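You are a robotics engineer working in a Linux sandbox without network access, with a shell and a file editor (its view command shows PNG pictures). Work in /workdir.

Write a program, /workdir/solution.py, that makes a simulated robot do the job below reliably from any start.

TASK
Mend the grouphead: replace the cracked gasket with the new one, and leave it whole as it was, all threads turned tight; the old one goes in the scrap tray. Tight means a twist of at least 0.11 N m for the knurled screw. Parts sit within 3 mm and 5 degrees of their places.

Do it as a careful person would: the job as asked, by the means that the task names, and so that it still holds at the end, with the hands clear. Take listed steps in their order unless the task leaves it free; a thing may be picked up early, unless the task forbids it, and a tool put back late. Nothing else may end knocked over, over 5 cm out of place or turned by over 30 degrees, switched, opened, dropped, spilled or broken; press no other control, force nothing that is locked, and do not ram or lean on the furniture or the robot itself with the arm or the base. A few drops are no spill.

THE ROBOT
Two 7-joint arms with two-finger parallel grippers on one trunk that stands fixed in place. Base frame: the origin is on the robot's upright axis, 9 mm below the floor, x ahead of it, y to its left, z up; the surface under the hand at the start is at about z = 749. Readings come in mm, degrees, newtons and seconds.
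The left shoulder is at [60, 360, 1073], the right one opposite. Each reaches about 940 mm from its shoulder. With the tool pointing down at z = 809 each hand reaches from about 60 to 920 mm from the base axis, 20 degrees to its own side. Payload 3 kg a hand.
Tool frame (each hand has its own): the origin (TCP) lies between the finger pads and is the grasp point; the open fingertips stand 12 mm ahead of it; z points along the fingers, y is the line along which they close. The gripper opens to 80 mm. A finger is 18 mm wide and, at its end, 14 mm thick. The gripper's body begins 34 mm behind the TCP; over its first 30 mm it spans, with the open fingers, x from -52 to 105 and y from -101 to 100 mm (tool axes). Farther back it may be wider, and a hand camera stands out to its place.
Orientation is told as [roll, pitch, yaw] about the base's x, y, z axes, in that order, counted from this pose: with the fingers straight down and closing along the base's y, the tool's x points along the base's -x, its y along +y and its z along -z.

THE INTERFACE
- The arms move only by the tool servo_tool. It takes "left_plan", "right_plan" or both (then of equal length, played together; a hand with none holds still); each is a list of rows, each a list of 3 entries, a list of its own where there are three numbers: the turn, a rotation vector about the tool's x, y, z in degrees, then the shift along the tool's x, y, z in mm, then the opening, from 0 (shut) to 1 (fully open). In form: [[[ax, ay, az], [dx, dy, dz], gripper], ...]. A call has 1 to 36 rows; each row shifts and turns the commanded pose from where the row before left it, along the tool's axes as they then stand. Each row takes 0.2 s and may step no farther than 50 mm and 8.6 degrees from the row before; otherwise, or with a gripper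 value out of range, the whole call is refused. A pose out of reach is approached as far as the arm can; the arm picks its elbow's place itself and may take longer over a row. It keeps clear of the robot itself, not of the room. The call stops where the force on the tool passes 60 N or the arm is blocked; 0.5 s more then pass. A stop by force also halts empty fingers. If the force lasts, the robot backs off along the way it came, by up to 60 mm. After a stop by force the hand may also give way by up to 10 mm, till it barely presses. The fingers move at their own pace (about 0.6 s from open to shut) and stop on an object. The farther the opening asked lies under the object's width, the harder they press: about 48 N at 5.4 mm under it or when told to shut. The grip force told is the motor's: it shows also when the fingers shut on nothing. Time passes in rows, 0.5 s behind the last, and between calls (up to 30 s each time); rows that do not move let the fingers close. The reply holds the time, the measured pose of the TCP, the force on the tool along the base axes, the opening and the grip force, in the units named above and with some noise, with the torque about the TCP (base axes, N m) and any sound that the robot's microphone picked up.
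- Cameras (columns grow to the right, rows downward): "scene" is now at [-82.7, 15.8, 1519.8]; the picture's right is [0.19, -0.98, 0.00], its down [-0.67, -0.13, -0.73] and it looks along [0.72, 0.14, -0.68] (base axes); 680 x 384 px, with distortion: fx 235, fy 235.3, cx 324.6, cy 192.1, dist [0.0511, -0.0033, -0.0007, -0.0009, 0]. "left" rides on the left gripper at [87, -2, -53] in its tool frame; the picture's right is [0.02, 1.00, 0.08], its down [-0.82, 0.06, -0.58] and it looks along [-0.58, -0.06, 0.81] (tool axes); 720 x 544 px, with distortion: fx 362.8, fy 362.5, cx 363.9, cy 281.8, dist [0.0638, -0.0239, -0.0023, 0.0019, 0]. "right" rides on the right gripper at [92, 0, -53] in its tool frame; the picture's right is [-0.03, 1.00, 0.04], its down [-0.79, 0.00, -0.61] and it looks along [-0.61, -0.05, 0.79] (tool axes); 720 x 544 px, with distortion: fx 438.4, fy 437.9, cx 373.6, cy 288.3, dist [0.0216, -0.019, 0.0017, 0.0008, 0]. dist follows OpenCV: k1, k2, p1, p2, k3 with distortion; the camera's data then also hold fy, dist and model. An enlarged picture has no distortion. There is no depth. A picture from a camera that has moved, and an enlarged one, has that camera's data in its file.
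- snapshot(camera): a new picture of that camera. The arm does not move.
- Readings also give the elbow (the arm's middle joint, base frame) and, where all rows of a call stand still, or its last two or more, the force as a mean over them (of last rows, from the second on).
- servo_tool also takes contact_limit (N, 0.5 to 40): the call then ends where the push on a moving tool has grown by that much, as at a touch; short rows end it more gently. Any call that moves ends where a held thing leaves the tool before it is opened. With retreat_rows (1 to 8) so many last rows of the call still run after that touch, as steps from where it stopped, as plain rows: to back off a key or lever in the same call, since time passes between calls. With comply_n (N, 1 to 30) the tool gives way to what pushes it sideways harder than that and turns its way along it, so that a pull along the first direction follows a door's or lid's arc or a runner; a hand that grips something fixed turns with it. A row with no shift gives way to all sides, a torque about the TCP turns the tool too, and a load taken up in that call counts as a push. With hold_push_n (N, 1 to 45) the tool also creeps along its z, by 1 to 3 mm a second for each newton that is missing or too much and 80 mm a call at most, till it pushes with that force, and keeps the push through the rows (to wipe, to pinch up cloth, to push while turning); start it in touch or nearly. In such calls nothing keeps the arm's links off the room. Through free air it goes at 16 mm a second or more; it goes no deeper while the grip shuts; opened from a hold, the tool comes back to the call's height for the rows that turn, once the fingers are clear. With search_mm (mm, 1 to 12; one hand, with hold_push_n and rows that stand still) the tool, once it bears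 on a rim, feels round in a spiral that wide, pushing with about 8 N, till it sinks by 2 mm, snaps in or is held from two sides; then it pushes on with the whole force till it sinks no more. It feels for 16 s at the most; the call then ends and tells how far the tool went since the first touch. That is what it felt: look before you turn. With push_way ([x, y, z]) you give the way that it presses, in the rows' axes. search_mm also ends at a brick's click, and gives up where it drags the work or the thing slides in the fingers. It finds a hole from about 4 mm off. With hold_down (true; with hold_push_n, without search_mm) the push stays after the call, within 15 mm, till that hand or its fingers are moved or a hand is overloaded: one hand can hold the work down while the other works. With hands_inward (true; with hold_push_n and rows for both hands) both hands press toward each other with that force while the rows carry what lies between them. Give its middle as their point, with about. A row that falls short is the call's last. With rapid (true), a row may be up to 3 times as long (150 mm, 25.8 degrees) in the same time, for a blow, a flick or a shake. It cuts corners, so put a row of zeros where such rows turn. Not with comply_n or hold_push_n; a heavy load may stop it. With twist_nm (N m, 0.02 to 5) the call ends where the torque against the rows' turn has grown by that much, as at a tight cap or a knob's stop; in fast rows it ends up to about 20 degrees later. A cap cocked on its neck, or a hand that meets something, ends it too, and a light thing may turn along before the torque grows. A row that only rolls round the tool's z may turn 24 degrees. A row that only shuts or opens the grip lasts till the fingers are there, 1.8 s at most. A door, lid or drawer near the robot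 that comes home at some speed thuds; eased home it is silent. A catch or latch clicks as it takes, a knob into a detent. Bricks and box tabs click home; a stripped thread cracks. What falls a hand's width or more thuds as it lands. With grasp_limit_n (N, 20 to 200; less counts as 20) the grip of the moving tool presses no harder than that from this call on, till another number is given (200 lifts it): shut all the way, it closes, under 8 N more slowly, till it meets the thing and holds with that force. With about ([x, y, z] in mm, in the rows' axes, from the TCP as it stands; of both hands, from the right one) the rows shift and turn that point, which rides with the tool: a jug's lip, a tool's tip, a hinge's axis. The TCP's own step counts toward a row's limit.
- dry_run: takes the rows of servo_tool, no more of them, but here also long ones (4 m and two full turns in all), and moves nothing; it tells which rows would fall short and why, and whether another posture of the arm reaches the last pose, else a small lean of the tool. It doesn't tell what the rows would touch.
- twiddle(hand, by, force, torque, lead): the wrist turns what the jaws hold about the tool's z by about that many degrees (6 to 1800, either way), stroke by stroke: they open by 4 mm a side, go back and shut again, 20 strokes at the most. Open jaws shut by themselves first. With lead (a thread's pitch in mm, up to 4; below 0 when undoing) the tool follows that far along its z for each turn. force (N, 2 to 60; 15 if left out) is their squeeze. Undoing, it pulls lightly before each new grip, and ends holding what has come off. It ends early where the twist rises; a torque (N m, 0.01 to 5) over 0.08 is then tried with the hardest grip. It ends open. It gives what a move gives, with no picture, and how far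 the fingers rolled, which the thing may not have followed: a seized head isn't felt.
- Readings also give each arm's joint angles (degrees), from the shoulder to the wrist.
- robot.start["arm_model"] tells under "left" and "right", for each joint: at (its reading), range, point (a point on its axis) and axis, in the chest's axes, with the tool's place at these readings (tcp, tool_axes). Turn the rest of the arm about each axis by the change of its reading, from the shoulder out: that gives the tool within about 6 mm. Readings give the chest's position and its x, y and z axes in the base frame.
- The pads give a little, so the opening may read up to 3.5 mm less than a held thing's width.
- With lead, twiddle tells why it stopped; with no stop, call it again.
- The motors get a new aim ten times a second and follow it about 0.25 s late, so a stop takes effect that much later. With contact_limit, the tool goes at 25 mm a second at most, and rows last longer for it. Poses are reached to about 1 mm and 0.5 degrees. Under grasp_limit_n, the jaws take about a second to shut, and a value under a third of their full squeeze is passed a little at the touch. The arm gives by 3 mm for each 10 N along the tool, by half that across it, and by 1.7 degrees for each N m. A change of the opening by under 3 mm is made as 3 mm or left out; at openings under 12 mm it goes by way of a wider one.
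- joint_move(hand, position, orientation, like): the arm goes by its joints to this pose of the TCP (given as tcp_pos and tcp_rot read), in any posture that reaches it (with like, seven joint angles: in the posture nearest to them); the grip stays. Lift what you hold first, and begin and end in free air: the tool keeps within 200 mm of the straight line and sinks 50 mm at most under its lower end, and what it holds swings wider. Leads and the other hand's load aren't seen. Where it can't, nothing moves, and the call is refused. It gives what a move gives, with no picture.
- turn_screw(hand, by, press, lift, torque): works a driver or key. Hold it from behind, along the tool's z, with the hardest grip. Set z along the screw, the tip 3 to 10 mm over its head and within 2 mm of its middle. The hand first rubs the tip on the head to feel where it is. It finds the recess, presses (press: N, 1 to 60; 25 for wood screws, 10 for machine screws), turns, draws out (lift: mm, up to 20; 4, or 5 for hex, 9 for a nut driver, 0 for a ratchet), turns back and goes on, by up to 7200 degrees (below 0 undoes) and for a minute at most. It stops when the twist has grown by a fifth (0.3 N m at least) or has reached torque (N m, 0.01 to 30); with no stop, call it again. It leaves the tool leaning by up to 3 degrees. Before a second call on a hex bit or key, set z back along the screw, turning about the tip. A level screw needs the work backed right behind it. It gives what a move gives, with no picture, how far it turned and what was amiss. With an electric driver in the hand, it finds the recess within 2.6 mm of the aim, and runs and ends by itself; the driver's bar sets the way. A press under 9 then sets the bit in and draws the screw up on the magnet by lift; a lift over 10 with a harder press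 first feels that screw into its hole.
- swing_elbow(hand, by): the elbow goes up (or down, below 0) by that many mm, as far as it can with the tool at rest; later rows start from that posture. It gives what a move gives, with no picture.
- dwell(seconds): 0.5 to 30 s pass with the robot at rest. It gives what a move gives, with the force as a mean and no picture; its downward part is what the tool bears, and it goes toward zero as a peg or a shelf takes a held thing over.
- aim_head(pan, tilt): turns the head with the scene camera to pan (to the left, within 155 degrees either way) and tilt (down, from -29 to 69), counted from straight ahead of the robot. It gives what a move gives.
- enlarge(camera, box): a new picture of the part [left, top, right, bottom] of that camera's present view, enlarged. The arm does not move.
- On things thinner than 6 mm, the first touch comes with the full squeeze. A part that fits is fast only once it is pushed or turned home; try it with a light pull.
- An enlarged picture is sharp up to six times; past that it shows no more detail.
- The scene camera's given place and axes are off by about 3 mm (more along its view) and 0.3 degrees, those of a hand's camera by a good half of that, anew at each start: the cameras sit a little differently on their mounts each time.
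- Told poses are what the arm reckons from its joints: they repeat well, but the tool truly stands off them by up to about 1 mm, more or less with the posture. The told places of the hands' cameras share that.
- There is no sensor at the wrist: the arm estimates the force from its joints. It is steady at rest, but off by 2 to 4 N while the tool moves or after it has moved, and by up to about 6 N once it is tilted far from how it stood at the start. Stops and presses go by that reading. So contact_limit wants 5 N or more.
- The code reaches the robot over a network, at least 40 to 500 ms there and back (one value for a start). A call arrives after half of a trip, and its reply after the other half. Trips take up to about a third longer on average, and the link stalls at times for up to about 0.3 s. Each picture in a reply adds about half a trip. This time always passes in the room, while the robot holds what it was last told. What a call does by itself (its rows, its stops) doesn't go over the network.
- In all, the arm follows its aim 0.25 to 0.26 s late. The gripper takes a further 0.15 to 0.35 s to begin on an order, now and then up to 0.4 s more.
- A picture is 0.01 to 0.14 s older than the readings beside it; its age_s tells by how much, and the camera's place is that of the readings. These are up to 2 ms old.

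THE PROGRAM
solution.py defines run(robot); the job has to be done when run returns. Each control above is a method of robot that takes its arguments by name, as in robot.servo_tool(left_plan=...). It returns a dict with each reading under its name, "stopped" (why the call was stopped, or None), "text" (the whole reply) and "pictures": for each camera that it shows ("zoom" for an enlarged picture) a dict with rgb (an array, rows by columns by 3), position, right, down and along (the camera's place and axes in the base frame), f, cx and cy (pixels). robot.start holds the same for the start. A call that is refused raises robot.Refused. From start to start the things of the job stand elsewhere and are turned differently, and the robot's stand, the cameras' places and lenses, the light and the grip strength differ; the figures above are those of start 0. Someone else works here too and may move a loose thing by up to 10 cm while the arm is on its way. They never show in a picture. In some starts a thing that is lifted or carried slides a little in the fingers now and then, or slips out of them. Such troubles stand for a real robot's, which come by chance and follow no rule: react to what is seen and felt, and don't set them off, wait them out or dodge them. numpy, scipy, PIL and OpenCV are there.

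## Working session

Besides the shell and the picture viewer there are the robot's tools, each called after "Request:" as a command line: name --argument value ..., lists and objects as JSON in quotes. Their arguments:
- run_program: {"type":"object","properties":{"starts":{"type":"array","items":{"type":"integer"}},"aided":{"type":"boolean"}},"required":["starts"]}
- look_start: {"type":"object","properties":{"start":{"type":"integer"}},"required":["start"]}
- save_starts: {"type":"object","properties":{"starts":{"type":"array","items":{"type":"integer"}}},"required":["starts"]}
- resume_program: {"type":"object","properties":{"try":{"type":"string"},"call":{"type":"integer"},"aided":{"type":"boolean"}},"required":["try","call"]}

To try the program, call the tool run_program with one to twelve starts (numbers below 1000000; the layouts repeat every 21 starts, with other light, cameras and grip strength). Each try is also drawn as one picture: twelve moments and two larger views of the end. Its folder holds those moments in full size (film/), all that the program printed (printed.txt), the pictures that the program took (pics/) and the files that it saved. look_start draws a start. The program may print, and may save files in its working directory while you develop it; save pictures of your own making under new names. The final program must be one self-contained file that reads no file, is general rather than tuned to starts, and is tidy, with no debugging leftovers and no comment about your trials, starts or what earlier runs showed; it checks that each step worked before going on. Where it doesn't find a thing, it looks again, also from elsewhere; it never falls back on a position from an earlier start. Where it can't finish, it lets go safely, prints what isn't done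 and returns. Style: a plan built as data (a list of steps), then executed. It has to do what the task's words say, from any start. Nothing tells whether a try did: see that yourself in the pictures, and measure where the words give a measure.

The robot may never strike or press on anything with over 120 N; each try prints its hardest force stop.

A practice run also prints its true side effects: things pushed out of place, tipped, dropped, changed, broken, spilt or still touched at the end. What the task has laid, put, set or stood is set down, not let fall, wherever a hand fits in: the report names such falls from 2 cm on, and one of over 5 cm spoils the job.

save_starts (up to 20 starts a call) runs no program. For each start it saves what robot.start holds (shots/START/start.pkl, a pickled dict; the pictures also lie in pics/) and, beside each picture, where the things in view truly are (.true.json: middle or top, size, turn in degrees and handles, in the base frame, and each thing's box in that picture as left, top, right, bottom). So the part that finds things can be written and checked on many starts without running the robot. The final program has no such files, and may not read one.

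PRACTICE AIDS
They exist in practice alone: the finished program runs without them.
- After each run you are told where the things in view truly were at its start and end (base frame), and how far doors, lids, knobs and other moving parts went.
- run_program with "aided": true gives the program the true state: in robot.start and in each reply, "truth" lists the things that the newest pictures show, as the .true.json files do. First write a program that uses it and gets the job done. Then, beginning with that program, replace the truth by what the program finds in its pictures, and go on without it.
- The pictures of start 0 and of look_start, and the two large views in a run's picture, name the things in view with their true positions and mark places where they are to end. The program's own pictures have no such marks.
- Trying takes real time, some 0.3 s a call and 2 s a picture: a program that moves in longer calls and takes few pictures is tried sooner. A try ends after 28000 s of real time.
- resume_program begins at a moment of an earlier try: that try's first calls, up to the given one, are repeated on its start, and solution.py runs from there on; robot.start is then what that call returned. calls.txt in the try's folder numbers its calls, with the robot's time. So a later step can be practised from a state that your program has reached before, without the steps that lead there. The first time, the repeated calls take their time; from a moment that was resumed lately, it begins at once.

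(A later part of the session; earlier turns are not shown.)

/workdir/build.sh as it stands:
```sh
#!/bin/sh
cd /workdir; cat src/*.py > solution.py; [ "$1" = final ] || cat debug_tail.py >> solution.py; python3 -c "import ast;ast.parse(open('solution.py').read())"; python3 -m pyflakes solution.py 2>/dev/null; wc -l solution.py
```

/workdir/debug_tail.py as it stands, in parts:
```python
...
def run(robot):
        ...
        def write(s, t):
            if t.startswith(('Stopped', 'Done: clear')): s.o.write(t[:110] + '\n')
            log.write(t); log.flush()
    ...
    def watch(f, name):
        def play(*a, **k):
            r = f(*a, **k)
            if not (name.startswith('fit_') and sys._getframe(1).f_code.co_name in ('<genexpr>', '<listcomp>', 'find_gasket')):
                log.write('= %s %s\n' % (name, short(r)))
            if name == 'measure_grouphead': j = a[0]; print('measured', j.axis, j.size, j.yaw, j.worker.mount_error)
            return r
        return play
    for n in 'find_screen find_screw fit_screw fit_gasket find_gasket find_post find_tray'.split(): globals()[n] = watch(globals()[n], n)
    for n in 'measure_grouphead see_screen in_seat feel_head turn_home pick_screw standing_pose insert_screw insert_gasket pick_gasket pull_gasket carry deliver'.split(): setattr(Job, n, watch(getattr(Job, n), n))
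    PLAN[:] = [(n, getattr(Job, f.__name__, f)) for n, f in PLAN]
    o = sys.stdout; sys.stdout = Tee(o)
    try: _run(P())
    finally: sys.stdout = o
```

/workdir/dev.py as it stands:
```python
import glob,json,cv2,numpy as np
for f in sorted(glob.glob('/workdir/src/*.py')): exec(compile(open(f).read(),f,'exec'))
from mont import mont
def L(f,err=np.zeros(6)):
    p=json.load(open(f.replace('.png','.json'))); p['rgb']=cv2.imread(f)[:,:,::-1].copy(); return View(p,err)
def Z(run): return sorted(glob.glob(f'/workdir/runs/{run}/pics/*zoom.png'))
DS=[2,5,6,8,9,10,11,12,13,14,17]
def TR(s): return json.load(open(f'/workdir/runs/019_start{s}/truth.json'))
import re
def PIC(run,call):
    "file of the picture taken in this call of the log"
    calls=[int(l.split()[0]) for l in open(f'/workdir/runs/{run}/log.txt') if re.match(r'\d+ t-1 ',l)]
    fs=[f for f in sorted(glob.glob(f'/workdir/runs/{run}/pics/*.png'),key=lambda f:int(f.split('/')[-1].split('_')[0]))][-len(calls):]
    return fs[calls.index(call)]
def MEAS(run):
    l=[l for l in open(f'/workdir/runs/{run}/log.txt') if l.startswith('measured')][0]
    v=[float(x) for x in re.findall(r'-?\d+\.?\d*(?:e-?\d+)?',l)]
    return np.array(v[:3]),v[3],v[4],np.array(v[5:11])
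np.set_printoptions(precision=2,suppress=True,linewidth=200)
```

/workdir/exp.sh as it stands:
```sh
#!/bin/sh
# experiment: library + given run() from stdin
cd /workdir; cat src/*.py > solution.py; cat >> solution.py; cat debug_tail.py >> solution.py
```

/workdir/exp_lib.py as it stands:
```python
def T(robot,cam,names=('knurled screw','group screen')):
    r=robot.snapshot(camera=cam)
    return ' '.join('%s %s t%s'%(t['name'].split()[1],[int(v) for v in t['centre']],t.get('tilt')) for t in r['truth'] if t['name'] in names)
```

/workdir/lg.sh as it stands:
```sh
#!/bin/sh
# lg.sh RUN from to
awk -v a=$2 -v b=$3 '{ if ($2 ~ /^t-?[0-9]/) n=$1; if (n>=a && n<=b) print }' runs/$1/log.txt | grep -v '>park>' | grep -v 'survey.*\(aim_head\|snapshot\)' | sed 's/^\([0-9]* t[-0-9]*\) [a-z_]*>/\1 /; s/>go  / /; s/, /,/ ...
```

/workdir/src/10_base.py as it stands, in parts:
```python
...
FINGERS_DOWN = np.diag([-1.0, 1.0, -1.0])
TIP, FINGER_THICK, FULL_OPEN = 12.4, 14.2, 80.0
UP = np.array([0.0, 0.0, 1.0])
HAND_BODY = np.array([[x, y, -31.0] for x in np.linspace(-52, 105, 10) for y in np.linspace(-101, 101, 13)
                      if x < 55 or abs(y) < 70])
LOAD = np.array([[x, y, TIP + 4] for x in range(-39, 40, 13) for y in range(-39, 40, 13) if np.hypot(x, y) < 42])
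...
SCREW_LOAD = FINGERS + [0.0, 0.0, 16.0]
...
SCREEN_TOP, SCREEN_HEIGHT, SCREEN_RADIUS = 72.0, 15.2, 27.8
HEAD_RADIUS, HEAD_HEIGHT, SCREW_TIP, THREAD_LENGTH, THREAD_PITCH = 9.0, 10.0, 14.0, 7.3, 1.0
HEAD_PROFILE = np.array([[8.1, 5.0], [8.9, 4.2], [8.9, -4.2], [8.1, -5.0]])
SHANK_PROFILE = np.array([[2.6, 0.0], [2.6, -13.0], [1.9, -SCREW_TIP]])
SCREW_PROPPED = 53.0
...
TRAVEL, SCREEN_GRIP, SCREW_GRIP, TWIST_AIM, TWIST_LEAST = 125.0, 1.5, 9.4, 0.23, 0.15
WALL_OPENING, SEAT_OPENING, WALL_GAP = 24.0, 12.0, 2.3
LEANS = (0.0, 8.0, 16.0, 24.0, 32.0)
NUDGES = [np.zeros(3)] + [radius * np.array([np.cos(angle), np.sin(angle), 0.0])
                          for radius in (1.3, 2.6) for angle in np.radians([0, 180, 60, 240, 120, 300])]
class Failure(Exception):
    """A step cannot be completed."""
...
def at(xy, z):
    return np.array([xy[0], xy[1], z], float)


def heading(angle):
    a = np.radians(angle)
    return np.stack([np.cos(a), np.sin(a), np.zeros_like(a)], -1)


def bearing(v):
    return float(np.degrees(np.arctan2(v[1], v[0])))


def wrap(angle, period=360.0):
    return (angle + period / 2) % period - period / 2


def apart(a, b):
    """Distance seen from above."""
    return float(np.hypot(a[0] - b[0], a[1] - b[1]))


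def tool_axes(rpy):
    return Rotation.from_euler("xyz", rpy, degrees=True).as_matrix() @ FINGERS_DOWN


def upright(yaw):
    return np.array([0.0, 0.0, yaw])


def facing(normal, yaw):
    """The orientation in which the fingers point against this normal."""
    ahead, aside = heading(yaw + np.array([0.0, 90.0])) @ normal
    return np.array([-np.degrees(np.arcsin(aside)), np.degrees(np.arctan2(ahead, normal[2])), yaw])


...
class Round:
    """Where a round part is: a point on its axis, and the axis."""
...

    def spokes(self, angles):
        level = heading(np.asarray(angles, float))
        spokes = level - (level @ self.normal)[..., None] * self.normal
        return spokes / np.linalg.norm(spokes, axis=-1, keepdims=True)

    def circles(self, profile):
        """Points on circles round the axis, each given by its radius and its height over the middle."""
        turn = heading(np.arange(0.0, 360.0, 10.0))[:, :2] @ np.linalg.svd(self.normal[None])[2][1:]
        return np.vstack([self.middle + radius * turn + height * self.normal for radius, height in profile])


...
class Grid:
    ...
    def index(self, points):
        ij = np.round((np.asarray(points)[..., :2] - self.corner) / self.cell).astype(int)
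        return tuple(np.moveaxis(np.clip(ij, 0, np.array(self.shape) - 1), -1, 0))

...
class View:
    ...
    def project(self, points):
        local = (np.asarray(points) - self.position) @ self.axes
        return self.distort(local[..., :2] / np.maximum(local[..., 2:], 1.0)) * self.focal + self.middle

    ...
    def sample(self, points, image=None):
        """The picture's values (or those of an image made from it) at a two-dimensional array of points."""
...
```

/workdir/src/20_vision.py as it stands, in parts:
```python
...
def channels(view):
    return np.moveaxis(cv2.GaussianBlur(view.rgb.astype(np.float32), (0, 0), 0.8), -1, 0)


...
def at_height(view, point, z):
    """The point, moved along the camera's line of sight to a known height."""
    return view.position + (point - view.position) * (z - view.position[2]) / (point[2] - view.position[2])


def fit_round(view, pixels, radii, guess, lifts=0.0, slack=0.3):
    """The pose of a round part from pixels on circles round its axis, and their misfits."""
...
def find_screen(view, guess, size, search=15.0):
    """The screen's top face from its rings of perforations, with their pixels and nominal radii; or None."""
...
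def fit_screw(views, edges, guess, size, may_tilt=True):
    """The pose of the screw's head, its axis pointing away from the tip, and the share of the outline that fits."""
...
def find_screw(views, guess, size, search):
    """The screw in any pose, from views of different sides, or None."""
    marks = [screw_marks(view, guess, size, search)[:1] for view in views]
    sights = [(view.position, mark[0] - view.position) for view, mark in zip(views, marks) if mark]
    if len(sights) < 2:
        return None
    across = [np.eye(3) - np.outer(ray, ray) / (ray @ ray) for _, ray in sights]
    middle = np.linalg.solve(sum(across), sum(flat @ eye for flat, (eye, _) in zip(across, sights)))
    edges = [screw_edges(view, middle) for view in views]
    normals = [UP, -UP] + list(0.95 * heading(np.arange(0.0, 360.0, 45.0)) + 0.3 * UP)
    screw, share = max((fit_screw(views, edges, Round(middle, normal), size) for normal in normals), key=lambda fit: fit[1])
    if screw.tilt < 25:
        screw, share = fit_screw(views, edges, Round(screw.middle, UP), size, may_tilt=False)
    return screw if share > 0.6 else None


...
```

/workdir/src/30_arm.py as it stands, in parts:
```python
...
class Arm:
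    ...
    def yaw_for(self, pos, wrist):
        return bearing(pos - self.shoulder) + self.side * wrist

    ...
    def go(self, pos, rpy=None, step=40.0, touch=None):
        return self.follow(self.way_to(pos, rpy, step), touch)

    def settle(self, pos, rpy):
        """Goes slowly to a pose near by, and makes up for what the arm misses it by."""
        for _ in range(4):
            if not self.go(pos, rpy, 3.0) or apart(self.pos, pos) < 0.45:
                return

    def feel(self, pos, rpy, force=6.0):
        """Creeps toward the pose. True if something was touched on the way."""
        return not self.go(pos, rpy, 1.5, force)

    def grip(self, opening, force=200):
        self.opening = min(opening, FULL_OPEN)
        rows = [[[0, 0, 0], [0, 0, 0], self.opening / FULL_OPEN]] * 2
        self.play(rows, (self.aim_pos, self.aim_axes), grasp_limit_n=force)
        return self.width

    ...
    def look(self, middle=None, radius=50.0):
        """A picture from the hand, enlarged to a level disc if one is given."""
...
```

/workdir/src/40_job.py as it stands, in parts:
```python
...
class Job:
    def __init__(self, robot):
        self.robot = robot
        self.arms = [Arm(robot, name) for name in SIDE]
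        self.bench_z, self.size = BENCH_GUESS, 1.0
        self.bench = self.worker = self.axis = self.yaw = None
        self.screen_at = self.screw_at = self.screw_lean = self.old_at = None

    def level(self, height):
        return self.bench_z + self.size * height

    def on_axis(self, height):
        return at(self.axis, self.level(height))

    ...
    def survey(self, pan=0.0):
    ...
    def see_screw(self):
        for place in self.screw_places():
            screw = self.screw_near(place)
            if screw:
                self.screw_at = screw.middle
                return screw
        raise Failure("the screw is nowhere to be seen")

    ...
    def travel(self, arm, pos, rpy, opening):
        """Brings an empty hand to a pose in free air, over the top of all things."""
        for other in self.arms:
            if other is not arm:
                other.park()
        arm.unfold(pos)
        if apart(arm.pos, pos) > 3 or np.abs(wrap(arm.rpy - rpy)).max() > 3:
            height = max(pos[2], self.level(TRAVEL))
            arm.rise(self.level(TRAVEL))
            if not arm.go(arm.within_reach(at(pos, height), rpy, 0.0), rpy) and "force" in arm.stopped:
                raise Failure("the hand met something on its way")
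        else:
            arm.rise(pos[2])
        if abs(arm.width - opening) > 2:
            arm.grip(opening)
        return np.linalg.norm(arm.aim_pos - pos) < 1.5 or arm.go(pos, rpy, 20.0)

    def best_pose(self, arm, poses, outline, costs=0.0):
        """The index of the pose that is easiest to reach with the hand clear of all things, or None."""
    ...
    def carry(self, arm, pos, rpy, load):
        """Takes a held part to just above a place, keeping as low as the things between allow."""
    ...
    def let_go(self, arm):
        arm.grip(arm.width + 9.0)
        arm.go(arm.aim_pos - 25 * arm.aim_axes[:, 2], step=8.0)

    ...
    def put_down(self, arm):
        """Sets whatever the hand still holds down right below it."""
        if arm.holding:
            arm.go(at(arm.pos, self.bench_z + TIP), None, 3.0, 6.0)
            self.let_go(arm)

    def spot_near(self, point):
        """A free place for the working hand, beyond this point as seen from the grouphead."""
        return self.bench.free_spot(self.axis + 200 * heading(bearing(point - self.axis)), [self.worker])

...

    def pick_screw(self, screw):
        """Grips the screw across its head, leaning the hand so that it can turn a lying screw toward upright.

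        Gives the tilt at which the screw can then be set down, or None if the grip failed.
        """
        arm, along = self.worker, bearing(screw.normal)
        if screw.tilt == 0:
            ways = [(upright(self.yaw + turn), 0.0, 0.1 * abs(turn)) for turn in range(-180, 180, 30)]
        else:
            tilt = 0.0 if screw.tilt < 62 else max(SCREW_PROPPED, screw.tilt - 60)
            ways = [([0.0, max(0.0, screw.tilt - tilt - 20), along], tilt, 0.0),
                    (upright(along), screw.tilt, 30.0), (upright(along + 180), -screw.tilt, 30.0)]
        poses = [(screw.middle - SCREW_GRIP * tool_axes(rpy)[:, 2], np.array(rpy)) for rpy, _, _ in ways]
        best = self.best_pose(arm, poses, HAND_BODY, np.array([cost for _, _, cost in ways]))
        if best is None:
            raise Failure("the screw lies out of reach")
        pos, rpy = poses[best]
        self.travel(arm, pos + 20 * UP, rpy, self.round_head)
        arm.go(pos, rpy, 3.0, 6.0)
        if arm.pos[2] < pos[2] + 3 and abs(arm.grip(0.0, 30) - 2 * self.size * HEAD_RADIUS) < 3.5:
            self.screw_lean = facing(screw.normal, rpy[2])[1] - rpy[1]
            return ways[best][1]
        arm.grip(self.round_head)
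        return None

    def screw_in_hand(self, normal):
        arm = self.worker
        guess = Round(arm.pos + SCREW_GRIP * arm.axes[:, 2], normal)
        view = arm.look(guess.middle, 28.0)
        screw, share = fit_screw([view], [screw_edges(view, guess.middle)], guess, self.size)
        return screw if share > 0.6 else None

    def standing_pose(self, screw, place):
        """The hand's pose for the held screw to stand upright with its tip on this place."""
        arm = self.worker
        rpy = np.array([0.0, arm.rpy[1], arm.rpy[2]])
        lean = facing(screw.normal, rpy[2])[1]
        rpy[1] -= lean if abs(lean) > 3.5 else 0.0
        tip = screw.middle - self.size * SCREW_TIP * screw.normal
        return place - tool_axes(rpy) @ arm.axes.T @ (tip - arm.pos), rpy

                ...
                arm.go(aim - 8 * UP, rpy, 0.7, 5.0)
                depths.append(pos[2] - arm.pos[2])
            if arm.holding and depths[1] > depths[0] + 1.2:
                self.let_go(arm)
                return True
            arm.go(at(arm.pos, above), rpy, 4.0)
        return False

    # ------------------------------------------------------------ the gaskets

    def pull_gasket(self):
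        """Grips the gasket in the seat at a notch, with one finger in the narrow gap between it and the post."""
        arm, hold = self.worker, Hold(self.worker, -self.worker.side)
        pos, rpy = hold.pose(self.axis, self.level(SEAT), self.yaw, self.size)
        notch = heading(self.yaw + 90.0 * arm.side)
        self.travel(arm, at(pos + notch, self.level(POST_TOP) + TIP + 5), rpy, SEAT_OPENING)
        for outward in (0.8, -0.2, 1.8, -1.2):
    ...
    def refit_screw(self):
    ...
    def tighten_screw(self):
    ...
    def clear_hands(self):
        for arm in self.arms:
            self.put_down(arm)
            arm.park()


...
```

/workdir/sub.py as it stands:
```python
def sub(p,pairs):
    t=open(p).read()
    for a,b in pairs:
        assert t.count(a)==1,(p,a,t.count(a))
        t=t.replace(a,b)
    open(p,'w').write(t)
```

```bash
cd /workdir && python3 t_head.py 0.022 | cut -c1-70 | paste - - | cut -c1-150; ./lg.sh 040_start120 448 457 140 | sed 's/set_screw_aside>//'; grep -n -A14 't50.9 b-150' runs/040_start121/log.txt | cut -d- -f2- | cut -c1-170 | sed 's/refit_screw>//; s/, /,/g'
```

```text
040_start120 0.9899401347810649	  218 mat [0.08 0.17] 0.88 tip [-0.58  0.11 24.05] [ 0.93 15.93]
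     tip over bench at touch 0.23	  282 ins [-0.31  0.07] 0.98 tip [ 0.39 -0.43 23.85] [1.6  9.63]
  285 mat [-0.1   0.11] 0.98 tip [-0.13  0.27 22.94] [ 1.08 15.89]	     tip over bench at touch 0.54
040_start121 1.0729834592237832	  218 mat [ 0.   -0.31] 0.92 tip [-0.85  0.68 25.11] [ 0.96 11.14]
     tip over bench at touch 0.03	  286 ins [ 0.34 -0.15] 0.89 tip [-0.71 -0.48 25.52] [0.81 3.66]
  289 mat [ 0.27 -0.26] 0.99 tip [-0.65  0.01 24.99] [1.33 5.43]	     tip over bench at touch 0.76
040_start122 1.0299661242563922	  233 mat [-0.37 -0.2 ] 0.92 tip [-0.27  0.42 24.06] [1.77 7.  ]
     tip over bench at touch -0.10	  301 ins [-0.05  0.32] 0.83 tip [-0.23 -0.42 23.71] [1.46 6.85]
  304 mat [-0.11  0.44] 0.91 tip [-0.16 -0.35 23.65] [1.74 7.48]	     tip over bench at touch -0.49
040_start123 1.0631878610465417	  199 mat [-0.15 -0.9 ] 0.94 tip [-0.66  0.1  25.06] [1.04 5.04]
     tip over bench at touch -0.51	  265 ins [-0.22  0.1 ] 0.83 tip [-0.83  0.02 24.19] [ 0.82 10.22]
040_start124 1.0216921029020174	  207 mat [-0.08  0.13] 0.97 tip [-0.64 -0.45 24.38] [1.41 6.5 ]
     tip over bench at touch -0.21	  272 ins [-0.07  0.09] 0.94 tip [-0.54 -0.   24.05] [1.39 7.69]
  275 mat [ 0.11 -0.1 ] 0.86 tip [-1.27  0.21 23.76] [ 1.47 13.83]	     tip over bench at touch -0.30
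040_start125 0.9330469394511381	  202 mat [-0.06  0.45] 0.97 tip [-0.62 -0.31 22.84] [1.2 7.3]
     tip over bench at touch 0.14	  320 ins [-0.01  0.07] 0.98 tip [-0.48 -0.38 22.11] [1.15 8.35]
  323 mat [-0.12  0.02] 0.96 tip [-0.96  0.19 20.99] [1.21 8.08]	     tip over bench at touch 0.59
448 t1088 pick_screw>travel r [611.5,-145.8,779.8] [0.0,32.9,-166.6] w30.4 F[-0.4,0.3,0.7] M-0.02 e1274  
449 t1090 pick_screw r [611.3,-146.6,759.1] [0.0,32.8,-166.6] w30.4 F[-0.4,-1.2,1.2] M0.10 e1261  
450 t1092 pick_screw>grip  r [611.3,-146.5,759.2] [0.0,32.8,-166.6] w16.5 F[-0.4,-1.1,1.3] M0.10 e1261  
= pick_screw 0.00
451 t1094 carry r [610.5,-146.7,814.6] [0.0,32.8,-166.6] w16.5 F[-1.5,-2.5,0.5] M0.24 e1295  
452 t1102 carry  r [637.3,-53.5,782.7] [-0.1,-20.3,28.0] w16.5 F[0.5,-3.0,1.3] M0.06 e1262  
= carry True
453 t-1 screw_in_hand>look>enlarged enlarge 
= fit_screw (R([640.11 -52.4  771.26] t13.0 b36) 0.76)
= standing_pose ([634.82 -53.94 766.46] [  0.   -33.19  28.  ])
454 t1104 set_screw_aside r [634.6,-54.3,770.8] [0.0,-33.3,28.0] w16.5 F[0.5,-1.1,1.9] M0.04 e1242  
455 t1106 feel r [635.2,-54.0,763.8] [0.0,-33.2,28.0] w16.5 F[-0.1,-0.4,2.3] M0.24 e1237 row 7: TOUCH 
456 t1108 let_go>grip  r [634.8,-54.2,763.8] [0.0,-33.2,28.0] w25.3 F[-0.3,-0.7,1.6] M0.24 e1237  
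457 t1110 let_go r [622.7,-60.5,784.8] [0.0,-33.2,28.0] w25.3 F[0.6,-0.7,-1.4] M0.02 e1258  
30.77 745.69] t50.9 b-150)
368 t859 pick_screw>travel>go  r [624.7,-32.8,869.7] [0.0,31.0,-150.4] w80.0 F[-2.0,2.5,-0.2] M-0.08 e1302  
369 t861 pick_screw>travel>grip  r [624.4,-32.7,869.4] [0.0,31.0,-150.3] w31.2 F[-2.3,2.4,-0.5] M-0.08 e1302  
370 t863 pick_screw>travel>go  r [624.5,-33.0,774.6] [-0.1,31.0,-150.3] w31.2 F[-0.8,0.4,-0.7] M0.01 e1237  
371 t865 pick_screw>go  r [623.8,-33.1,753.7] [-0.1,31.0,-150.3] w31.2 F[-0.8,0.2,-1.3] M0.01 e1218  
372 t867 pick_screw>grip  r [623.9,-33.1,753.8] [0.0,31.0,-150.3] w17.8 F[-0.8,0.2,-1.3] M0.00 e1218  
= pick_screw 0.00
373 t869 set_screw_aside>carry>go  r [624.1,-32.5,807.0] [0.0,31.0,-150.2] w17.8 F[-0.3,-0.5,-1.1] M-0.03 e1264  
374 t875 set_screw_aside>carry  r [618.7,33.8,774.6] [0.0,-12.4,61.6] w7.6 F[-0.5,0.4,-0.7] M-0.01 e1239 stopped in row 29 (right hand): the held thing 
= carry False
375 t877 set_screw_aside>put_down>go  r [619.7,34.1,765.0] [0.0,-12.4,61.7] w0.0 F[-0.1,1.0,0.4] M0.06 e1232 stopped in row 7 (right hand): TOUCH 
376 t878 set_screw_aside>put_down>let_go>grip  r [618.7,34.3,765.1] [0.0,-12.4,61.7] w10.0 F[-1.1,0.1,-1.3] M0.04 e1232  
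377 t880 set_screw_aside>put_down>let_go>go  r [616.5,29.0,789.1] [0.0,-12.4,61.7] w10.0 F[-0.9,1.1,-0.7] M0.08 e1251  
378 t882 refit_screen>see_screen>screen_near>look_at>travel>rise>go  r [616.4,29.0,869.1] [0.0,-12.4,61.7] w10.0 F[-1.3,0.8,-0.4] M0.06 e1293  
379 t884 refit_screen>see_screen>screen_near>look_at>travel>go  r [767.7,-115.5,877.0] [0.3,0.0,18.8] w10.0 F[-1.3,2.3,-1.0] M0.11 e1218  
```

```bash
cd /workdir && cat exp_lib.py; grep -n 'Done: put back the screen' -B2 runs/040_start124/log.txt | cut -c1-150; grep -m3 'pick_screw>go' runs/040_start124/log.txt | cut -c1-150; sed -n '250,256p' runs/040_start124/calls.txt | cut -c1-100
```

```text
def T(robot,cam,names=('knurled screw','group screen')):
    r=robot.snapshot(camera=cam)
    return ' '.join('%s %s t%s'%(t['name'].split()[1],[int(v) for v in t['centre']],t.get('tilt')) for t in r['truth'] if t['name'] in names)
325-= find_screen (R([753.07 243.39 803.76] t0.0 b55) #256 #256)
326-= see_screen R([753.04 243.39 803.8 ] t0.0 b0)
327:Done: put back the screen.
203 t514 stand_screw_aside>pick_screw>go  l [580.7, 348.0, 760.5] [0.0, 0.0, 12.8] w30.0 F[1.2, 1.6, 1.5] M0.10 e1304  
268 t640 refit_screw>pick_screw>go  l [608.0, 239.2, 754.1] [0.0, -0.1, 13.0] w31.0 F[0.3, 0.6, 1.5] M-0.06 e1281  
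299 t698 refit_screw>pick_screw>go  l [584.0, 335.5, 754.2] [-0.1, 0.0, 13.0] w30.2 F[-0.3, 1.4, 1.5] M-0.03 e1297  
250 602.2 s servo_tool
251 602.4 s enlarge
252 602.7 s enlarge
253 604.1 s servo_tool
254 608.0 s servo_tool
255 609.2 s aim_head
256 609.3 s snapshot
```

```bash
cd /workdir && python3 - <<'E'
from sub import sub
import re
sub('src/10_base.py',[("HEAD_PROFILE = np.array([[8.1, 5.0], [8.9, 4.2], [8.9, -4.2], [8.1, -5.0]])","HEAD_FACE = 8.1\nHEAD_PROFILE = np.array([[HEAD_FACE, 5.0], [8.9, 4.2], [8.9, -4.2], [HEAD_FACE, -5.0]])"),
("    def spokes(self, angles):","    def moved(self, axes, shift):\n        return Round(axes @ self.middle + shift, axes @ self.normal)\n\n    def spokes(self, angles):"),
("LEANS = (","LEAN_MOST, LEAN_BACK = 44.0, 26.0\nLEANS = (")])
sub('src/20_vision.py',[("""    if screw.tilt < 25:
        screw, share = fit_screw(views, edges, Round(screw.middle, UP), size, may_tilt=False)
    return screw if share > 0.6 else None
""","""    if abs(screw.tilt - 90) > 65:
        screw, share = fit_screw(views, edges, Round(screw.middle, UP), size, may_tilt=False)
        face = screw.circles(size * np.array([[radius, HEAD_HEIGHT / 2] for radius in np.arange(0.5, 7.0, 0.5)]))
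        shades = [np.percentile(np.log(view.sample(face[None], channels(view)[0]) + 15), [3, 97]) for view in views]
        shank_on_top = np.median(np.diff(shades)) > 0.33
        screw.normal = -UP if shank_on_top else UP
    return screw if share > 0.6 else None


def find_head(view, guess, size):
    \"\"\"The pose of a held screw from the evenly lit top face of its head, or None.\"\"\"
    lift, steps = size * HEAD_HEIGHT / 2, np.arange(0.0, 16.0, 0.05)
    light = np.log(cv2.GaussianBlur(view.rgb.astype(np.float32), (0, 0), 1.2) + 30)
    face = Round(guess.middle + lift * guess.normal, guess.normal)
    for radius in (0.0, 0.0, size * HEAD_FACE):
        lines = face.middle + steps[:, None] * face.spokes(np.arange(0.0, 360.0, 4.0))[:, None]
        slope = np.linalg.norm(ndimage.gaussian_filter1d(view.sample(lines, light), 2.0, axis=1, order=1), axis=-1)
        edges = (slope > 0.02) & (slope == ndimage.maximum_filter1d(slope, 7, axis=1))
        rim = lines[np.arange(len(lines)), np.where(edges, np.abs(steps - radius), np.inf).argmin(1)]
        face, misfit = fit_round(view, view.project(rim), size * HEAD_FACE, face, slack=0.2)
    screw = Round(face.middle - lift * face.normal, face.normal)
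    return screw if np.mean(misfit < 0.15) > 0.55 and np.linalg.norm(screw.middle - guess.middle) < 8 else None
""")])
s=open('src/40_job.py').read()
a=s.index("    def pick_screw(self, screw):"); b=s.index("    # ------------------------------------------------------------ the gaskets")
s=s[:a]+'''    def pick_screw(self, screw):
        """Grips the screw across its head, in a way that lets the hand turn a fallen screw a stage toward upright.

        Gives the tilt at which the screw can then be set down, or None if the grip failed.
        """
        arm, along = self.worker, bearing(screw.normal)
        tilt = 0.0 if screw.tilt < 62 else max(SCREW_PROPPED, screw.tilt - LEAN_MOST - LEAN_BACK)
        lean = min(0.0, LEAN_MOST + tilt - screw.tilt)
        if screw.tilt in (0, 180):
            ways = [([0.0, lean, self.yaw + turn], -tilt, 0.1 * abs(turn)) for turn in range(-180, 180, 30)]
        else:
            ways = [([0.0, lean, along + 180], -tilt, 0.0), (upright(along), screw.tilt, 30.0)]
        poses = [(screw.middle - SCREW_GRIP * tool_axes(rpy)[:, 2], np.array(rpy)) for rpy, _, _ in ways]
        best = self.best_pose(arm, poses, HAND_BODY, np.array([cost for _, _, cost in ways]))
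        if best is None:
            raise Failure("the screw lies out of reach")
        pos, rpy = poses[best]
        self.travel(arm, pos + 24 * UP, rpy, self.round_head)
        arm.go(pos, rpy, 3.0, 6.0)
        if arm.pos[2] < pos[2] + 4 and abs(arm.grip(0.0, 30) - 2 * self.size * HEAD_RADIUS) < 3.5:
            self.screw_held = screw.moved(arm.axes.T, -arm.axes.T @ arm.pos)
            return ways[best][1]
        arm.grip(self.round_head)
        return None

    def screw_in_hand(self):
        """Looks how the screw now sits in the fingers."""
        arm = self.worker
        guess = self.screw_held.moved(arm.axes, arm.pos)
        screw = find_head(arm.look(guess.middle, 28.0), guess, self.size) or guess
        self.screw_held = screw.moved(arm.axes.T, -arm.axes.T @ arm.pos)
        return screw

    def lean_for(self, tilt, yaw):
        """The hand's orientation that gives the held screw this tilt."""
        return np.array([0.0, wrap(tilt - facing(FINGERS_DOWN @ self.screw_held.normal, 0.0)[1]), yaw])

    def resting_pose(self, place, rpy):
        """The hand's pose for the held screw to touch down with its tip over this place."""
        screw = self.screw_held.moved(tool_axes(rpy), np.zeros(3))
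        lowest = screw.circles(self.size * np.vstack([HEAD_PROFILE, SHANK_PROFILE]))[:, 2].min()
        return place - at(screw.middle - self.size * SCREW_TIP * screw.normal, lowest), rpy

    def set_screw_aside(self, tilt):
        arm, spot = self.worker, self.spot_near(self.screw_at)
        yaws = [arm.yaw_for(spot, wrist) for wrist in (0.0, 45.0, 90.0, -90.0, -135.0, -180.0)]
        poses = [self.resting_pose(spot, self.lean_for(tilt, yaw)) for yaw in yaws]
        pos, rpy = poses[self.best_pose(arm, poses, HAND_BODY) or 0]
        if self.carry(arm, pos, rpy, SCREW_LOAD):
            if tilt == 0:
                self.screw_in_hand()
                pos, rpy = self.resting_pose(spot, self.lean_for(tilt, rpy[2]))
            arm.go(pos + 5 * UP, rpy, 3.0, 6.0)
            arm.feel(pos - 5 * UP, rpy, 5.0)
            self.screw_at = arm.pos + arm.axes @ self.screw_held.middle
            self.let_go(arm)
        else:
            self.put_down(arm)
            self.screw_at = at(arm.pos, self.level(HEAD_RADIUS))

    def insert_screw(self):
        """Puts the held screw's tip into the hole; a touch beside the hole tells how deep it has to sink."""
        arm, hole, rpy = self.worker, self.screen_at, upright(self.yaw)
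        if not self.carry(arm, hole, rpy, SCREW_LOAD):
            return False
        above = arm.aim_pos[2]
        for shift in NUDGES[:7]:
            view = arm.look(hole, 42.0)
            found = find_screen(view, hole, self.size)
            hole = at_height(view, found[0].middle, hole[2]) if found else hole
            if not arm.holding or self.screw_in_hand().tilt > 6 or apart(hole, self.axis) > 2.5:
                return False
            pos, _ = self.resting_pose(at(0.7 * hole + 0.3 * self.axis + shift, hole[2]), rpy)
            depths = []
            for aim in (pos + 7.0 * self.size * heading(self.yaw + 90), pos):
                arm.go(at(arm.aim_pos, max(arm.aim_pos[2], pos[2] + 4)), None, 2.0)
                arm.settle(aim + 4 * UP, rpy)
                arm.go(aim - 8 * UP, rpy, 0.7, 5.0)
                depths.append(pos[2] - arm.pos[2])
            if arm.holding and depths[1] > max(depths[0], -1.0) + 1.2:
                self.let_go(arm)
                return True
            arm.go(at(arm.pos, above), rpy, 4.0)
        return False

'''+s[b:]
s=s.replace("self.screw_lean = self.old_at","self.screw_held = self.old_at")
open('src/40_job.py','w').write(s)
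sub('debug_tail.py',[("find_screw fit_screw","find_screw find_head"),("standing_pose ","")])
E
cat >> exp_lib.py <<'E'
def J(robot,axis,size,yaw,err,hand):
    j=Job(robot); j.axis=np.array(axis,float); j.bench_z=axis[2]; j.size=size; j.yaw=yaw
    j.worker=j.arms[hand]; j.worker.mount_error=np.array(err); j.screen_at=j.on_axis(SCREEN_TOP)
    if j.worker.width<20: j.worker.opening=0.0
    return j
E
(cat exp_lib.py; cat <<'E'
def run(robot):
    j=J(robot,[752.85,244.11,730.24],1.0217,13.0,[-0.02,-1.24,-2.57,-0.14,0.03,0.03],0); a=j.worker
    j.screw_at=np.array([608.,239,744.5])
    j.survey()
    p=np.array([600.,345,j.bench_z])
    out=[]
    for lean in (0,45,52,58,64,70,-25,-32,-38,-44,-50):
        rpy=np.array([0,lean,90.0 if lean>=0 else -90.0])
        j.travel(a,p+75*UP,rpy,30.0)
        a.go(p+10*UP,rpy,2.5,6.0)
        out.append('%d:%.0f/%.0f'%(lean,a.pos[2]-j.bench_z,TIP*np.cos(np.radians(lean))+9*abs(np.sin(np.radians(lean)))))
    print('Stopped',*out)
    j.travel(a,p+120*UP,upright(0.),30.0)
    j.refit_screw(); j.tighten_screw(); j.clear_hands()
E
) | ./exp.sh
```

```text
(no output)
```

Request:
resume_program --try "040_start124" --call 254

```text
start 124: the program ran to its end; ended at 1041 s after 146 calls; force stops 0; side effects: none; picture: runs/041_start124/film.png
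truly, at the start (base frame, mm): new gasket middle [747.0, -53.0, 735.0], turned -166.0 degrees; group screen middle [753.0, 244.0, 796.0], turned -77.0 degrees; knurled screw middle [753.0, 244.0, 804.0], turned -77.0 degrees; cracked gasket middle [753.0, 244.0, 784.0], turned -77.0 degrees; scrap tray top [674.0, 483.0, 734.0], turned -84.0 degrees; screw holder middle [714.0, 82.0, 738.0], turned -30.0 degrees; scrap tray middle [674.0, 483.0, 744.0], turned -84.0 degrees; returned grouphead middle [779.0, 250.0, 770.0], turned -77.0 degrees
truly, at the end (base frame, mm): new gasket middle [753.0, 245.0, 784.0], turned -175.0 degrees; group screen middle [753.0, 244.0, 796.0], turned -79.0 degrees; knurled screw middle [753.0, 245.0, 804.0], turned -55.0 degrees; cracked gasket middle [678.0, 481.0, 739.0], turned -39.0 degrees; scrap tray top [674.0, 484.0, 734.0], turned -84.0 degrees; scrap tray middle [674.0, 484.0, 744.0], turned -84.0 degrees
Stopped
```

```bash
cd /workdir && grep '^Stopped' runs/041_start124/log.txt; awk '/pick_screw 0/{f=1} f' runs/041_start124/log.txt | sed 's/refit_screw>//; s/insert_screw>//; s/tighten_screw>//; s/, /,/g' | grep -v 'travel\|park' | cut -c1-150
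```

```text
Stopped 0:13/12 45:15/15 52:15/15 58:20/14 64:27/14 70:33/13 -25:15/15 -32:15/15 -38:20/15 -44:31/15 -50:41/15
```

```bash
cd /workdir; awk '/= pick_screw/{f=1} f' runs/041_start124/log.txt | sed 's/refit_screw>//; s/insert_screw>//; s/tighten_screw>//; s/, /,/g' | grep -v 'travel\|park' | cut -c1-150
```

```text
= pick_screw -0.00
78 t786 carry>go  l [608.2,239.8,805.2] [0.0,0.0,12.9] w17.3 F[1.6,0.9,0.9] M-0.13 e1311  
79 t789 carry  l [753.1,244.3,839.7] [-0.1,-0.2,13.4] w17.3 F[-0.3,-0.1,0.4] M-0.11 e1244  
= carry True
80 t-1 look>enlarged enlarge 
= find_screen (R([753.17 243.31 803.84] t0.1 b137) #226 #226)
81 t-1 screw_in_hand>look>enlarged enlarge 
= find_head R([753.47 244.2  830.11] t0.4 b171)
82 t790 go  l [753.1,244.3,839.8] [-0.1,-0.2,13.4] w17.3 F[-0.3,-0.1,0.4] M-0.12 e1244  
83 t792 settle>go  l [751.6,251.1,831.5] [0.0,0.1,13.0] w17.3 F[-0.2,0.7,-0.5] M-0.05 e1241  
84 t793 settle>go  l [751.7,251.0,831.7] [0.0,0.1,13.0] w17.3 F[-0.1,0.7,-0.5] M-0.05 e1241  
85 t794 settle>go  l [751.6,250.9,831.6] [0.0,0.1,13.0] w17.3 F[-0.2,0.6,-0.5] M-0.04 e1241  
86 t795 settle>go  l [750.9,250.7,831.7] [0.0,0.1,13.0] w17.3 F[-0.2,0.8,0.4] M-0.02 e1242  
87 t798 go  l [750.8,250.7,827.3] [0.0,0.1,13.0] w17.3 F[-0.4,0.8,0.4] M-0.01 e1239 stopped in row 12 (left hand): TOUCH 
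88 t799 go  l [751.0,250.8,832.0] [0.0,0.1,13.0] w17.3 F[-0.4,2.0,0.7] M0.06 e1242  
89 t800 settle>go  l [753.2,243.8,831.5] [0.0,0.1,13.0] w17.3 F[-0.1,2.0,0.5] M0.13 e1239  
90 t801 settle>go  l [753.1,243.8,831.4] [0.0,0.1,13.0] w17.3 F[-0.1,2.0,0.5] M0.13 e1239  
91 t804 go  l [752.8,243.8,825.1] [0.0,0.2,13.0] w17.3 F[-1.2,1.9,-0.1] M0.13 e1236 stopped in row 11 (left hand): TOUCH 
92 t806 let_go>grip  l [752.7,243.8,825.1] [-0.1,-0.3,13.0] w26.2 F[0.7,1.9,0.4] M0.12 e1237  
93 t807 let_go>go  l [752.5,243.6,850.3] [-0.1,-0.3,13.0] w26.2 F[-0.2,1.3,0.9] M-0.11 e1249  
= insert_screw True
96 t812 feel_head>feel>go  l [752.8,243.8,833.2] [0.0,0.2,13.0] w2.5 F[0.3,1.3,1.4] M0.09 e1240 stopped in row 8 (left hand): TOUCH 
= feel_head 6.78
98 t815 feel_head>feel>go  l [752.7,244.1,833.3] [0.0,0.2,13.0] w2.5 F[0.3,1.3,1.5] M-0.02 e1240 stopped in row 8 (left hand): TOUCH 
= feel_head 6.88
101 t819 straddle_head>go  l [753.1,244.2,825.3] [0.0,0.1,13.0] w30.4 F[0.6,2.0,1.8] M0.06 e1236  
102 t884 twiddle twiddle l [752.6,243.9,821.6] [0.0,0.9,141.6] w28.1 F[0.1,0.9,0.6] M0.05 e1214  fingers rolled: 1130.0 strokes: 7
107 t898 feel_head>feel>go  l [753.3,244.1,830.0] [0.0,0.1,13.0] w2.1 F[1.1,1.2,1.4] M0.03 e1241 stopped in row 10 (left hand): TOUCH 
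= feel_head 3.58
110 t903 straddle_head>go  l [752.8,244.1,822.0] [0.0,0.1,13.0] w30.0 F[0.0,2.1,1.3] M0.08 e1238  
111 t968 twiddle twiddle l [752.0,243.9,819.0] [-0.9,0.2,131.2] w28.1 F[0.9,1.3,0.5] M0.08 e1210  fingers rolled: 1140.0 strokes: 7
116 t982 feel_head>feel>go  l [752.4,243.9,827.0] [0.1,-0.1,13.0] w2.3 F[-0.4,0.7,2.1] M0.08 e1241 stopped in row 11 (left hand): TOUCH 
= feel_head 0.58
119 t986 straddle_head>go  l [752.8,243.7,818.9] [0.1,-0.1,13.0] w30.2 F[0.4,0.4,2.0] M0.10 e1236  
120 t1003 twiddle twiddle l [752.9,243.4,818.4] [-0.1,-0.2,-62.2] w28.1 F[1.1,2.4,1.0] M0.10 e1234 the twist at the wrist rose to the torque asked for
125 t1013 feel_head>feel>go  l [753.2,243.8,826.5] [0.2,0.3,13.2] w2.5 F[0.4,1.4,2.1] M0.05 e1239 stopped in row 12 (left hand): TOUCH 
= feel_head 0.08
128 t1017 straddle_head>go  l [752.6,243.9,818.4] [0.1,-0.2,12.7] w30.4 F[0.2,1.4,2.3] M0.05 e1236  
129 t1018 turn_home>step  l [752.5,243.6,818.6] [-0.2,-0.2,10.3] w30.4 F[-0.2,0.7,1.5] M0.01 e1237  
130 t1019 turn_home>step  l [752.5,244.1,818.3] [-0.1,-0.2,7.8] w30.4 F[-0.4,1.4,1.8] M0.07 e1237  
131 t1020 turn_home>step  l [752.4,243.9,818.3] [-0.1,-0.2,5.2] w30.4 F[0.3,1.1,1.8] M-0.02 e1237  
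132 t1021 turn_home>step  l [752.5,244.1,818.2] [-0.1,-0.2,3.0] w30.4 F[0.2,3.0,2.3] M0.04 e1237  
133 t1022 turn_home>step  l [752.5,244.1,818.2] [-0.1,-0.2,0.4] w30.4 F[0.0,1.8,1.4] M-0.01 e1237  
134 t1023 turn_home>step  l [752.6,244.7,818.0] [-0.1,-0.2,-2.2] w30.4 F[0.8,2.4,1.2] M-0.03 e1237  
135 t1024 turn_home>step  l [752.7,244.3,818.2] [-0.1,-0.2,-4.9] w30.4 F[0.6,0.9,3.2] M-0.03 e1237  
136 t1026 turn_home>grip  l [752.5,244.2,818.3] [0.0,-0.2,-4.8] w16.3 F[1.6,0.2,3.0] M-0.01 e1237  
137 t1027 turn_home>step  l [752.6,244.6,818.3] [0.0,-0.2,-6.7] w16.3 F[2.6,2.8,2.5] M0.21 e1237  
138 t1028 turn_home>step  l [752.7,244.7,818.3] [-0.1,-0.2,-9.4] w16.3 F[-0.6,-1.0,2.4] M0.10 e1236  
139 t1029 turn_home>step  l [752.7,244.7,818.3] [0.0,-0.2,-11.7] w16.3 F[2.5,3.1,1.5] M0.26 e1236  
140 t1030 turn_home>step  l [752.7,244.7,818.3] [0.0,-0.2,-14.2] w16.3 F[0.0,1.9,2.6] M0.16 e1236  
141 t1031 turn_home>step  l [752.7,244.7,818.3] [0.0,-0.2,-16.7] w16.3 F[-1.7,0.2,3.0] M0.17 e1236  
142 t1032 turn_home>step  l [752.7,244.7,818.2] [0.0,-0.3,-19.1] w16.5 F[0.2,2.9,1.9] M0.26 e1236  
143 t1033 turn_home>step  l [752.6,244.7,818.2] [0.0,-0.3,-21.8] w16.5 F[0.9,2.8,1.5] M0.36 e1236  
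144 t1035 turn_home>grip  l [752.7,244.8,818.1] [0.0,-0.3,-22.2] w30.6 F[0.0,2.9,1.5] M0.09 e1236  
= turn_home 0.27
```

```bash
cd /workdir && python3 - <<'E'
from sub import sub
sub('src/10_base.py',[("LEAN_MOST, LEAN_BACK = 44.0, 26.0","LEAN_MOST, LEAN_BACK = 50.0, 29.0"),
("""                      if x < 55 or abs(y) < 70])""","""                      if x < 55 or abs(y) < 70] + [[-55, y, z] for y in (-60, 0, 60) for z in range(-190, -50, 20)])""")])
E
(cat exp_lib.py; cat <<'E'
def run(robot):
    j=J(robot,[752.85,244.11,730.24],1.0217,13.0,[-0.02,-1.24,-2.57,-0.14,0.03,0.03],0); a=j.worker
    j.screw_at=np.array([608.,239,744.5])
    spot=np.array([600.,345,j.bench_z])
    for yaw in (90.,-90.,170.):
        out=[]
        for k in range(3):
            j.survey(); s=j.see_screw(); out.append('%.0f'%s.tilt)
            if s.tilt>170: break
            rpy=np.array([0,-29.,bearing(s.normal) if s.tilt else yaw])
            pos=s.middle-SCREW_GRIP*tool_axes(rpy)[:,2]
            j.travel(a,pos+24*UP,rpy,j.round_head); a.go(pos,rpy,3.,6.); a.grip(0,30)
            j.screw_held=s.moved(a.axes.T,-a.axes.T@a.pos)
            pos,rpy=j.resting_pose(spot,np.array([0,50. if s.tilt else 40,yaw]))
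            j.carry(a,pos,rpy,SCREW_LOAD); a.go(pos-5*UP,rpy,2.,5.); j.screw_at=a.pos+a.axes@j.screw_held.middle; j.let_go(a)
        out.append('|')
        for k in range(6):
            j.survey(); s=j.see_screw(); out.append('%.0f'%s.tilt)
            if s.tilt==0: break
            t=j.pick_screw(s)
            if t is not None: j.set_screw_aside(t)
        print('Stopped '+' '.join(out))
E
) | ./exp.sh
```

```text
(no output)
```

Request:
resume_program --try "040_start124" --call 254

```text
start 124: the program ran to its end; ended at 1655 s after 409 calls; force stops 3, the hardest at 121 N; side effects: none; picture: runs/042_start124/film.png
truly, at the start (base frame, mm): new gasket middle [747.0, -53.0, 735.0], turned -166.0 degrees; group screen middle [753.0, 244.0, 796.0], turned -77.0 degrees; knurled screw middle [753.0, 244.0, 804.0], turned -77.0 degrees; cracked gasket middle [753.0, 244.0, 784.0], turned -77.0 degrees; scrap tray top [674.0, 483.0, 734.0], turned -84.0 degrees; screw holder middle [714.0, 82.0, 738.0], turned -30.0 degrees; scrap tray middle [674.0, 483.0, 744.0], turned -84.0 degrees; returned grouphead middle [779.0, 250.0, 770.0], turned -77.0 degrees
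truly, at the end (base frame, mm): new gasket middle [754.0, 244.0, 784.0], turned -174.0 degrees; group screen middle [754.0, 243.0, 796.0], turned -77.0 degrees; knurled screw middle [599.0, 280.0, 740.0], turned -98.0 degrees; cracked gasket middle [678.0, 481.0, 739.0], turned -39.0 degrees; scrap tray top [675.0, 484.0, 734.0], turned -84.0 degrees; returned grouphead middle [779.0, 250.0, 770.0], turned -77.0 degrees; scrap tray middle [675.0, 484.0, 744.0], turned -84.0 degrees; screw holder middle [714.0, 82.0, 738.0], turned -30.0 degrees; leaflet middle [1016.0, 369.0, 863.0], turned -78.0 degrees
Stopped 0 90 180 | 180 90 52 0
Stopped 0 89 180 | 180 89 52 0
Stopped 0 0 0 | 0
```

```bash
cd /workdir && grep -n 'stopped in\|out of reach' runs/042_start124/log.txt | grep -v TOUCH | cut -c1-330 | sed 's/, /,/g'; grep 'find_screw' runs/042_start124/log.txt | cut -c13- | paste - - -
```

```text
354:304 t1351 travel>go  l [603.9,280.0,798.3] [0.1,-28.9,169.6] w30.0 F[-0.3,1.9,-1.0] M0.24 e1259 stopped in row 5 (left hand): the force on the tool passed its limit at 60 N (the readings are from after the stop) stops so far: 1,the hardest at 60 N
395:340 t1457 travel>go  l [604.3,280.0,797.9] [0.1,-28.9,170.0] w30.8 F[0.2,1.3,0.5] M0.07 e1258 stopped in row 5 (left hand): the force on the tool passed its limit at 60 N (the readings are from after the stop) stops so far: 2,the hardest at 60 N
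436:376 t1562 travel>go  l [604.1,279.9,797.8] [0.2,-28.8,169.7] w30.2 F[-0.1,1.8,0.4] M0.14 e1258 stopped in row 5 (left hand): the force on the tool passed its limit at 121 N (the readings are from after the stop) stops so far: 3,the hardest at 121 N
 R([608.42 239.78 744.52] t0.0 b0)	 R([600.52 361.05 739.49] t89.9 b90)	 R([600.95 346.33 735.69] t180.0 b-180)
 R([600.87 346.2  735.65] t180.0 b-180)	 R([606.77 267.36 739.35] t89.5 b34)	 R([577.13 371.02 740.39] t51.8 b89)
 R([600.1  279.49 744.43] t0.0 b0)	 R([600.09 279.47 744.27] t0.0 b0)	 R([602.19 327.37 739.28] t89.3 b-88)
 R([600.26 344.28 735.67] t180.0 b-180)	 R([600.38 344.2  735.4 ] t180.0 b-180)	 R([609.87 268.28 739.62] t89.3 b34)
 R([576.89 371.51 740.75] t52.2 b90)	 R([599.32 280.3  744.62] t0.0 b0)	 R([599.41 280.33 744.6 ] t0.0 b0)
 None	 None	 R([599.33 280.13 744.59] t0.0 b0)
 None	 None	 R([599.45 280.27 744.68] t0.0 b0)
 None	 None	 R([599.45 280.31 744.49] t0.0 b0)
```

```bash
cd /workdir && python3 - <<'E'
from sub import sub
sub('src/40_job.py',[("return np.linalg.norm(arm.aim_pos - pos) < 1.5 or arm.go(pos, rpy, 20.0)",
"if np.linalg.norm(arm.aim_pos - pos) > 1.5:\n            arm.go(pos, rpy, 10.0, 10.0 if pos[2] < self.level(TRAVEL) - 1 else None)")])
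E
grep -n 'self.travel' src/40_job.py | grep -v '^[0-9]*: *self.travel'
cat > sm.py <<'E'
import sys,glob,re
for d in sorted(glob.glob('runs/%s_*'%sys.argv[1])):
    L=open(d+'/log.txt').read().split('\n'); o=[]
    for l in L:
        w=l.split()
        if l.startswith('Done'): o.append('|')
        elif l.startswith('= ') and (w[2] in('None','False')) and w[1]!='measure_grouphead': o.append(w[1]+'-')
        elif l.startswith(('= turn_home','= in_seat')): o.append(w[2])
        elif l.startswith('= find_screw') and ' t0.0' not in l: o.append('screw'+re.search(r' t\d+',l)[0])
        elif l.startswith(('= pick_gasket','= pull_gasket')): o.append(w[2][2]+w[4][:-1])
        elif l.startswith('= pick_screw'): o.append('P')
        elif 'insert_screw>screw_in_hand' in l: o.append('i')
        elif 'insert_gasket>feel' in l: o.append('g')
        elif 'held thing' in l: o.append('SLIP@'+w[0])
        elif 'out of reach' in l: o.append('REACH@'+w[0])
        elif 'passed its limit' in l: o.append('FORCE@'+w[0])
        elif 'blocked' in l: o.append('BLOCK@'+w[0])
        elif 'travel>go' in l and 'TOUCH' in l: o.append('TT@'+w[0])
        elif 'thud' in l: o.append('THUD@'+w[0])
    print(d.split('start')[1],' '.join(o).replace('| |','||').replace('| |','||'))
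E
./build.sh
```

```text
1417 solution.py
```

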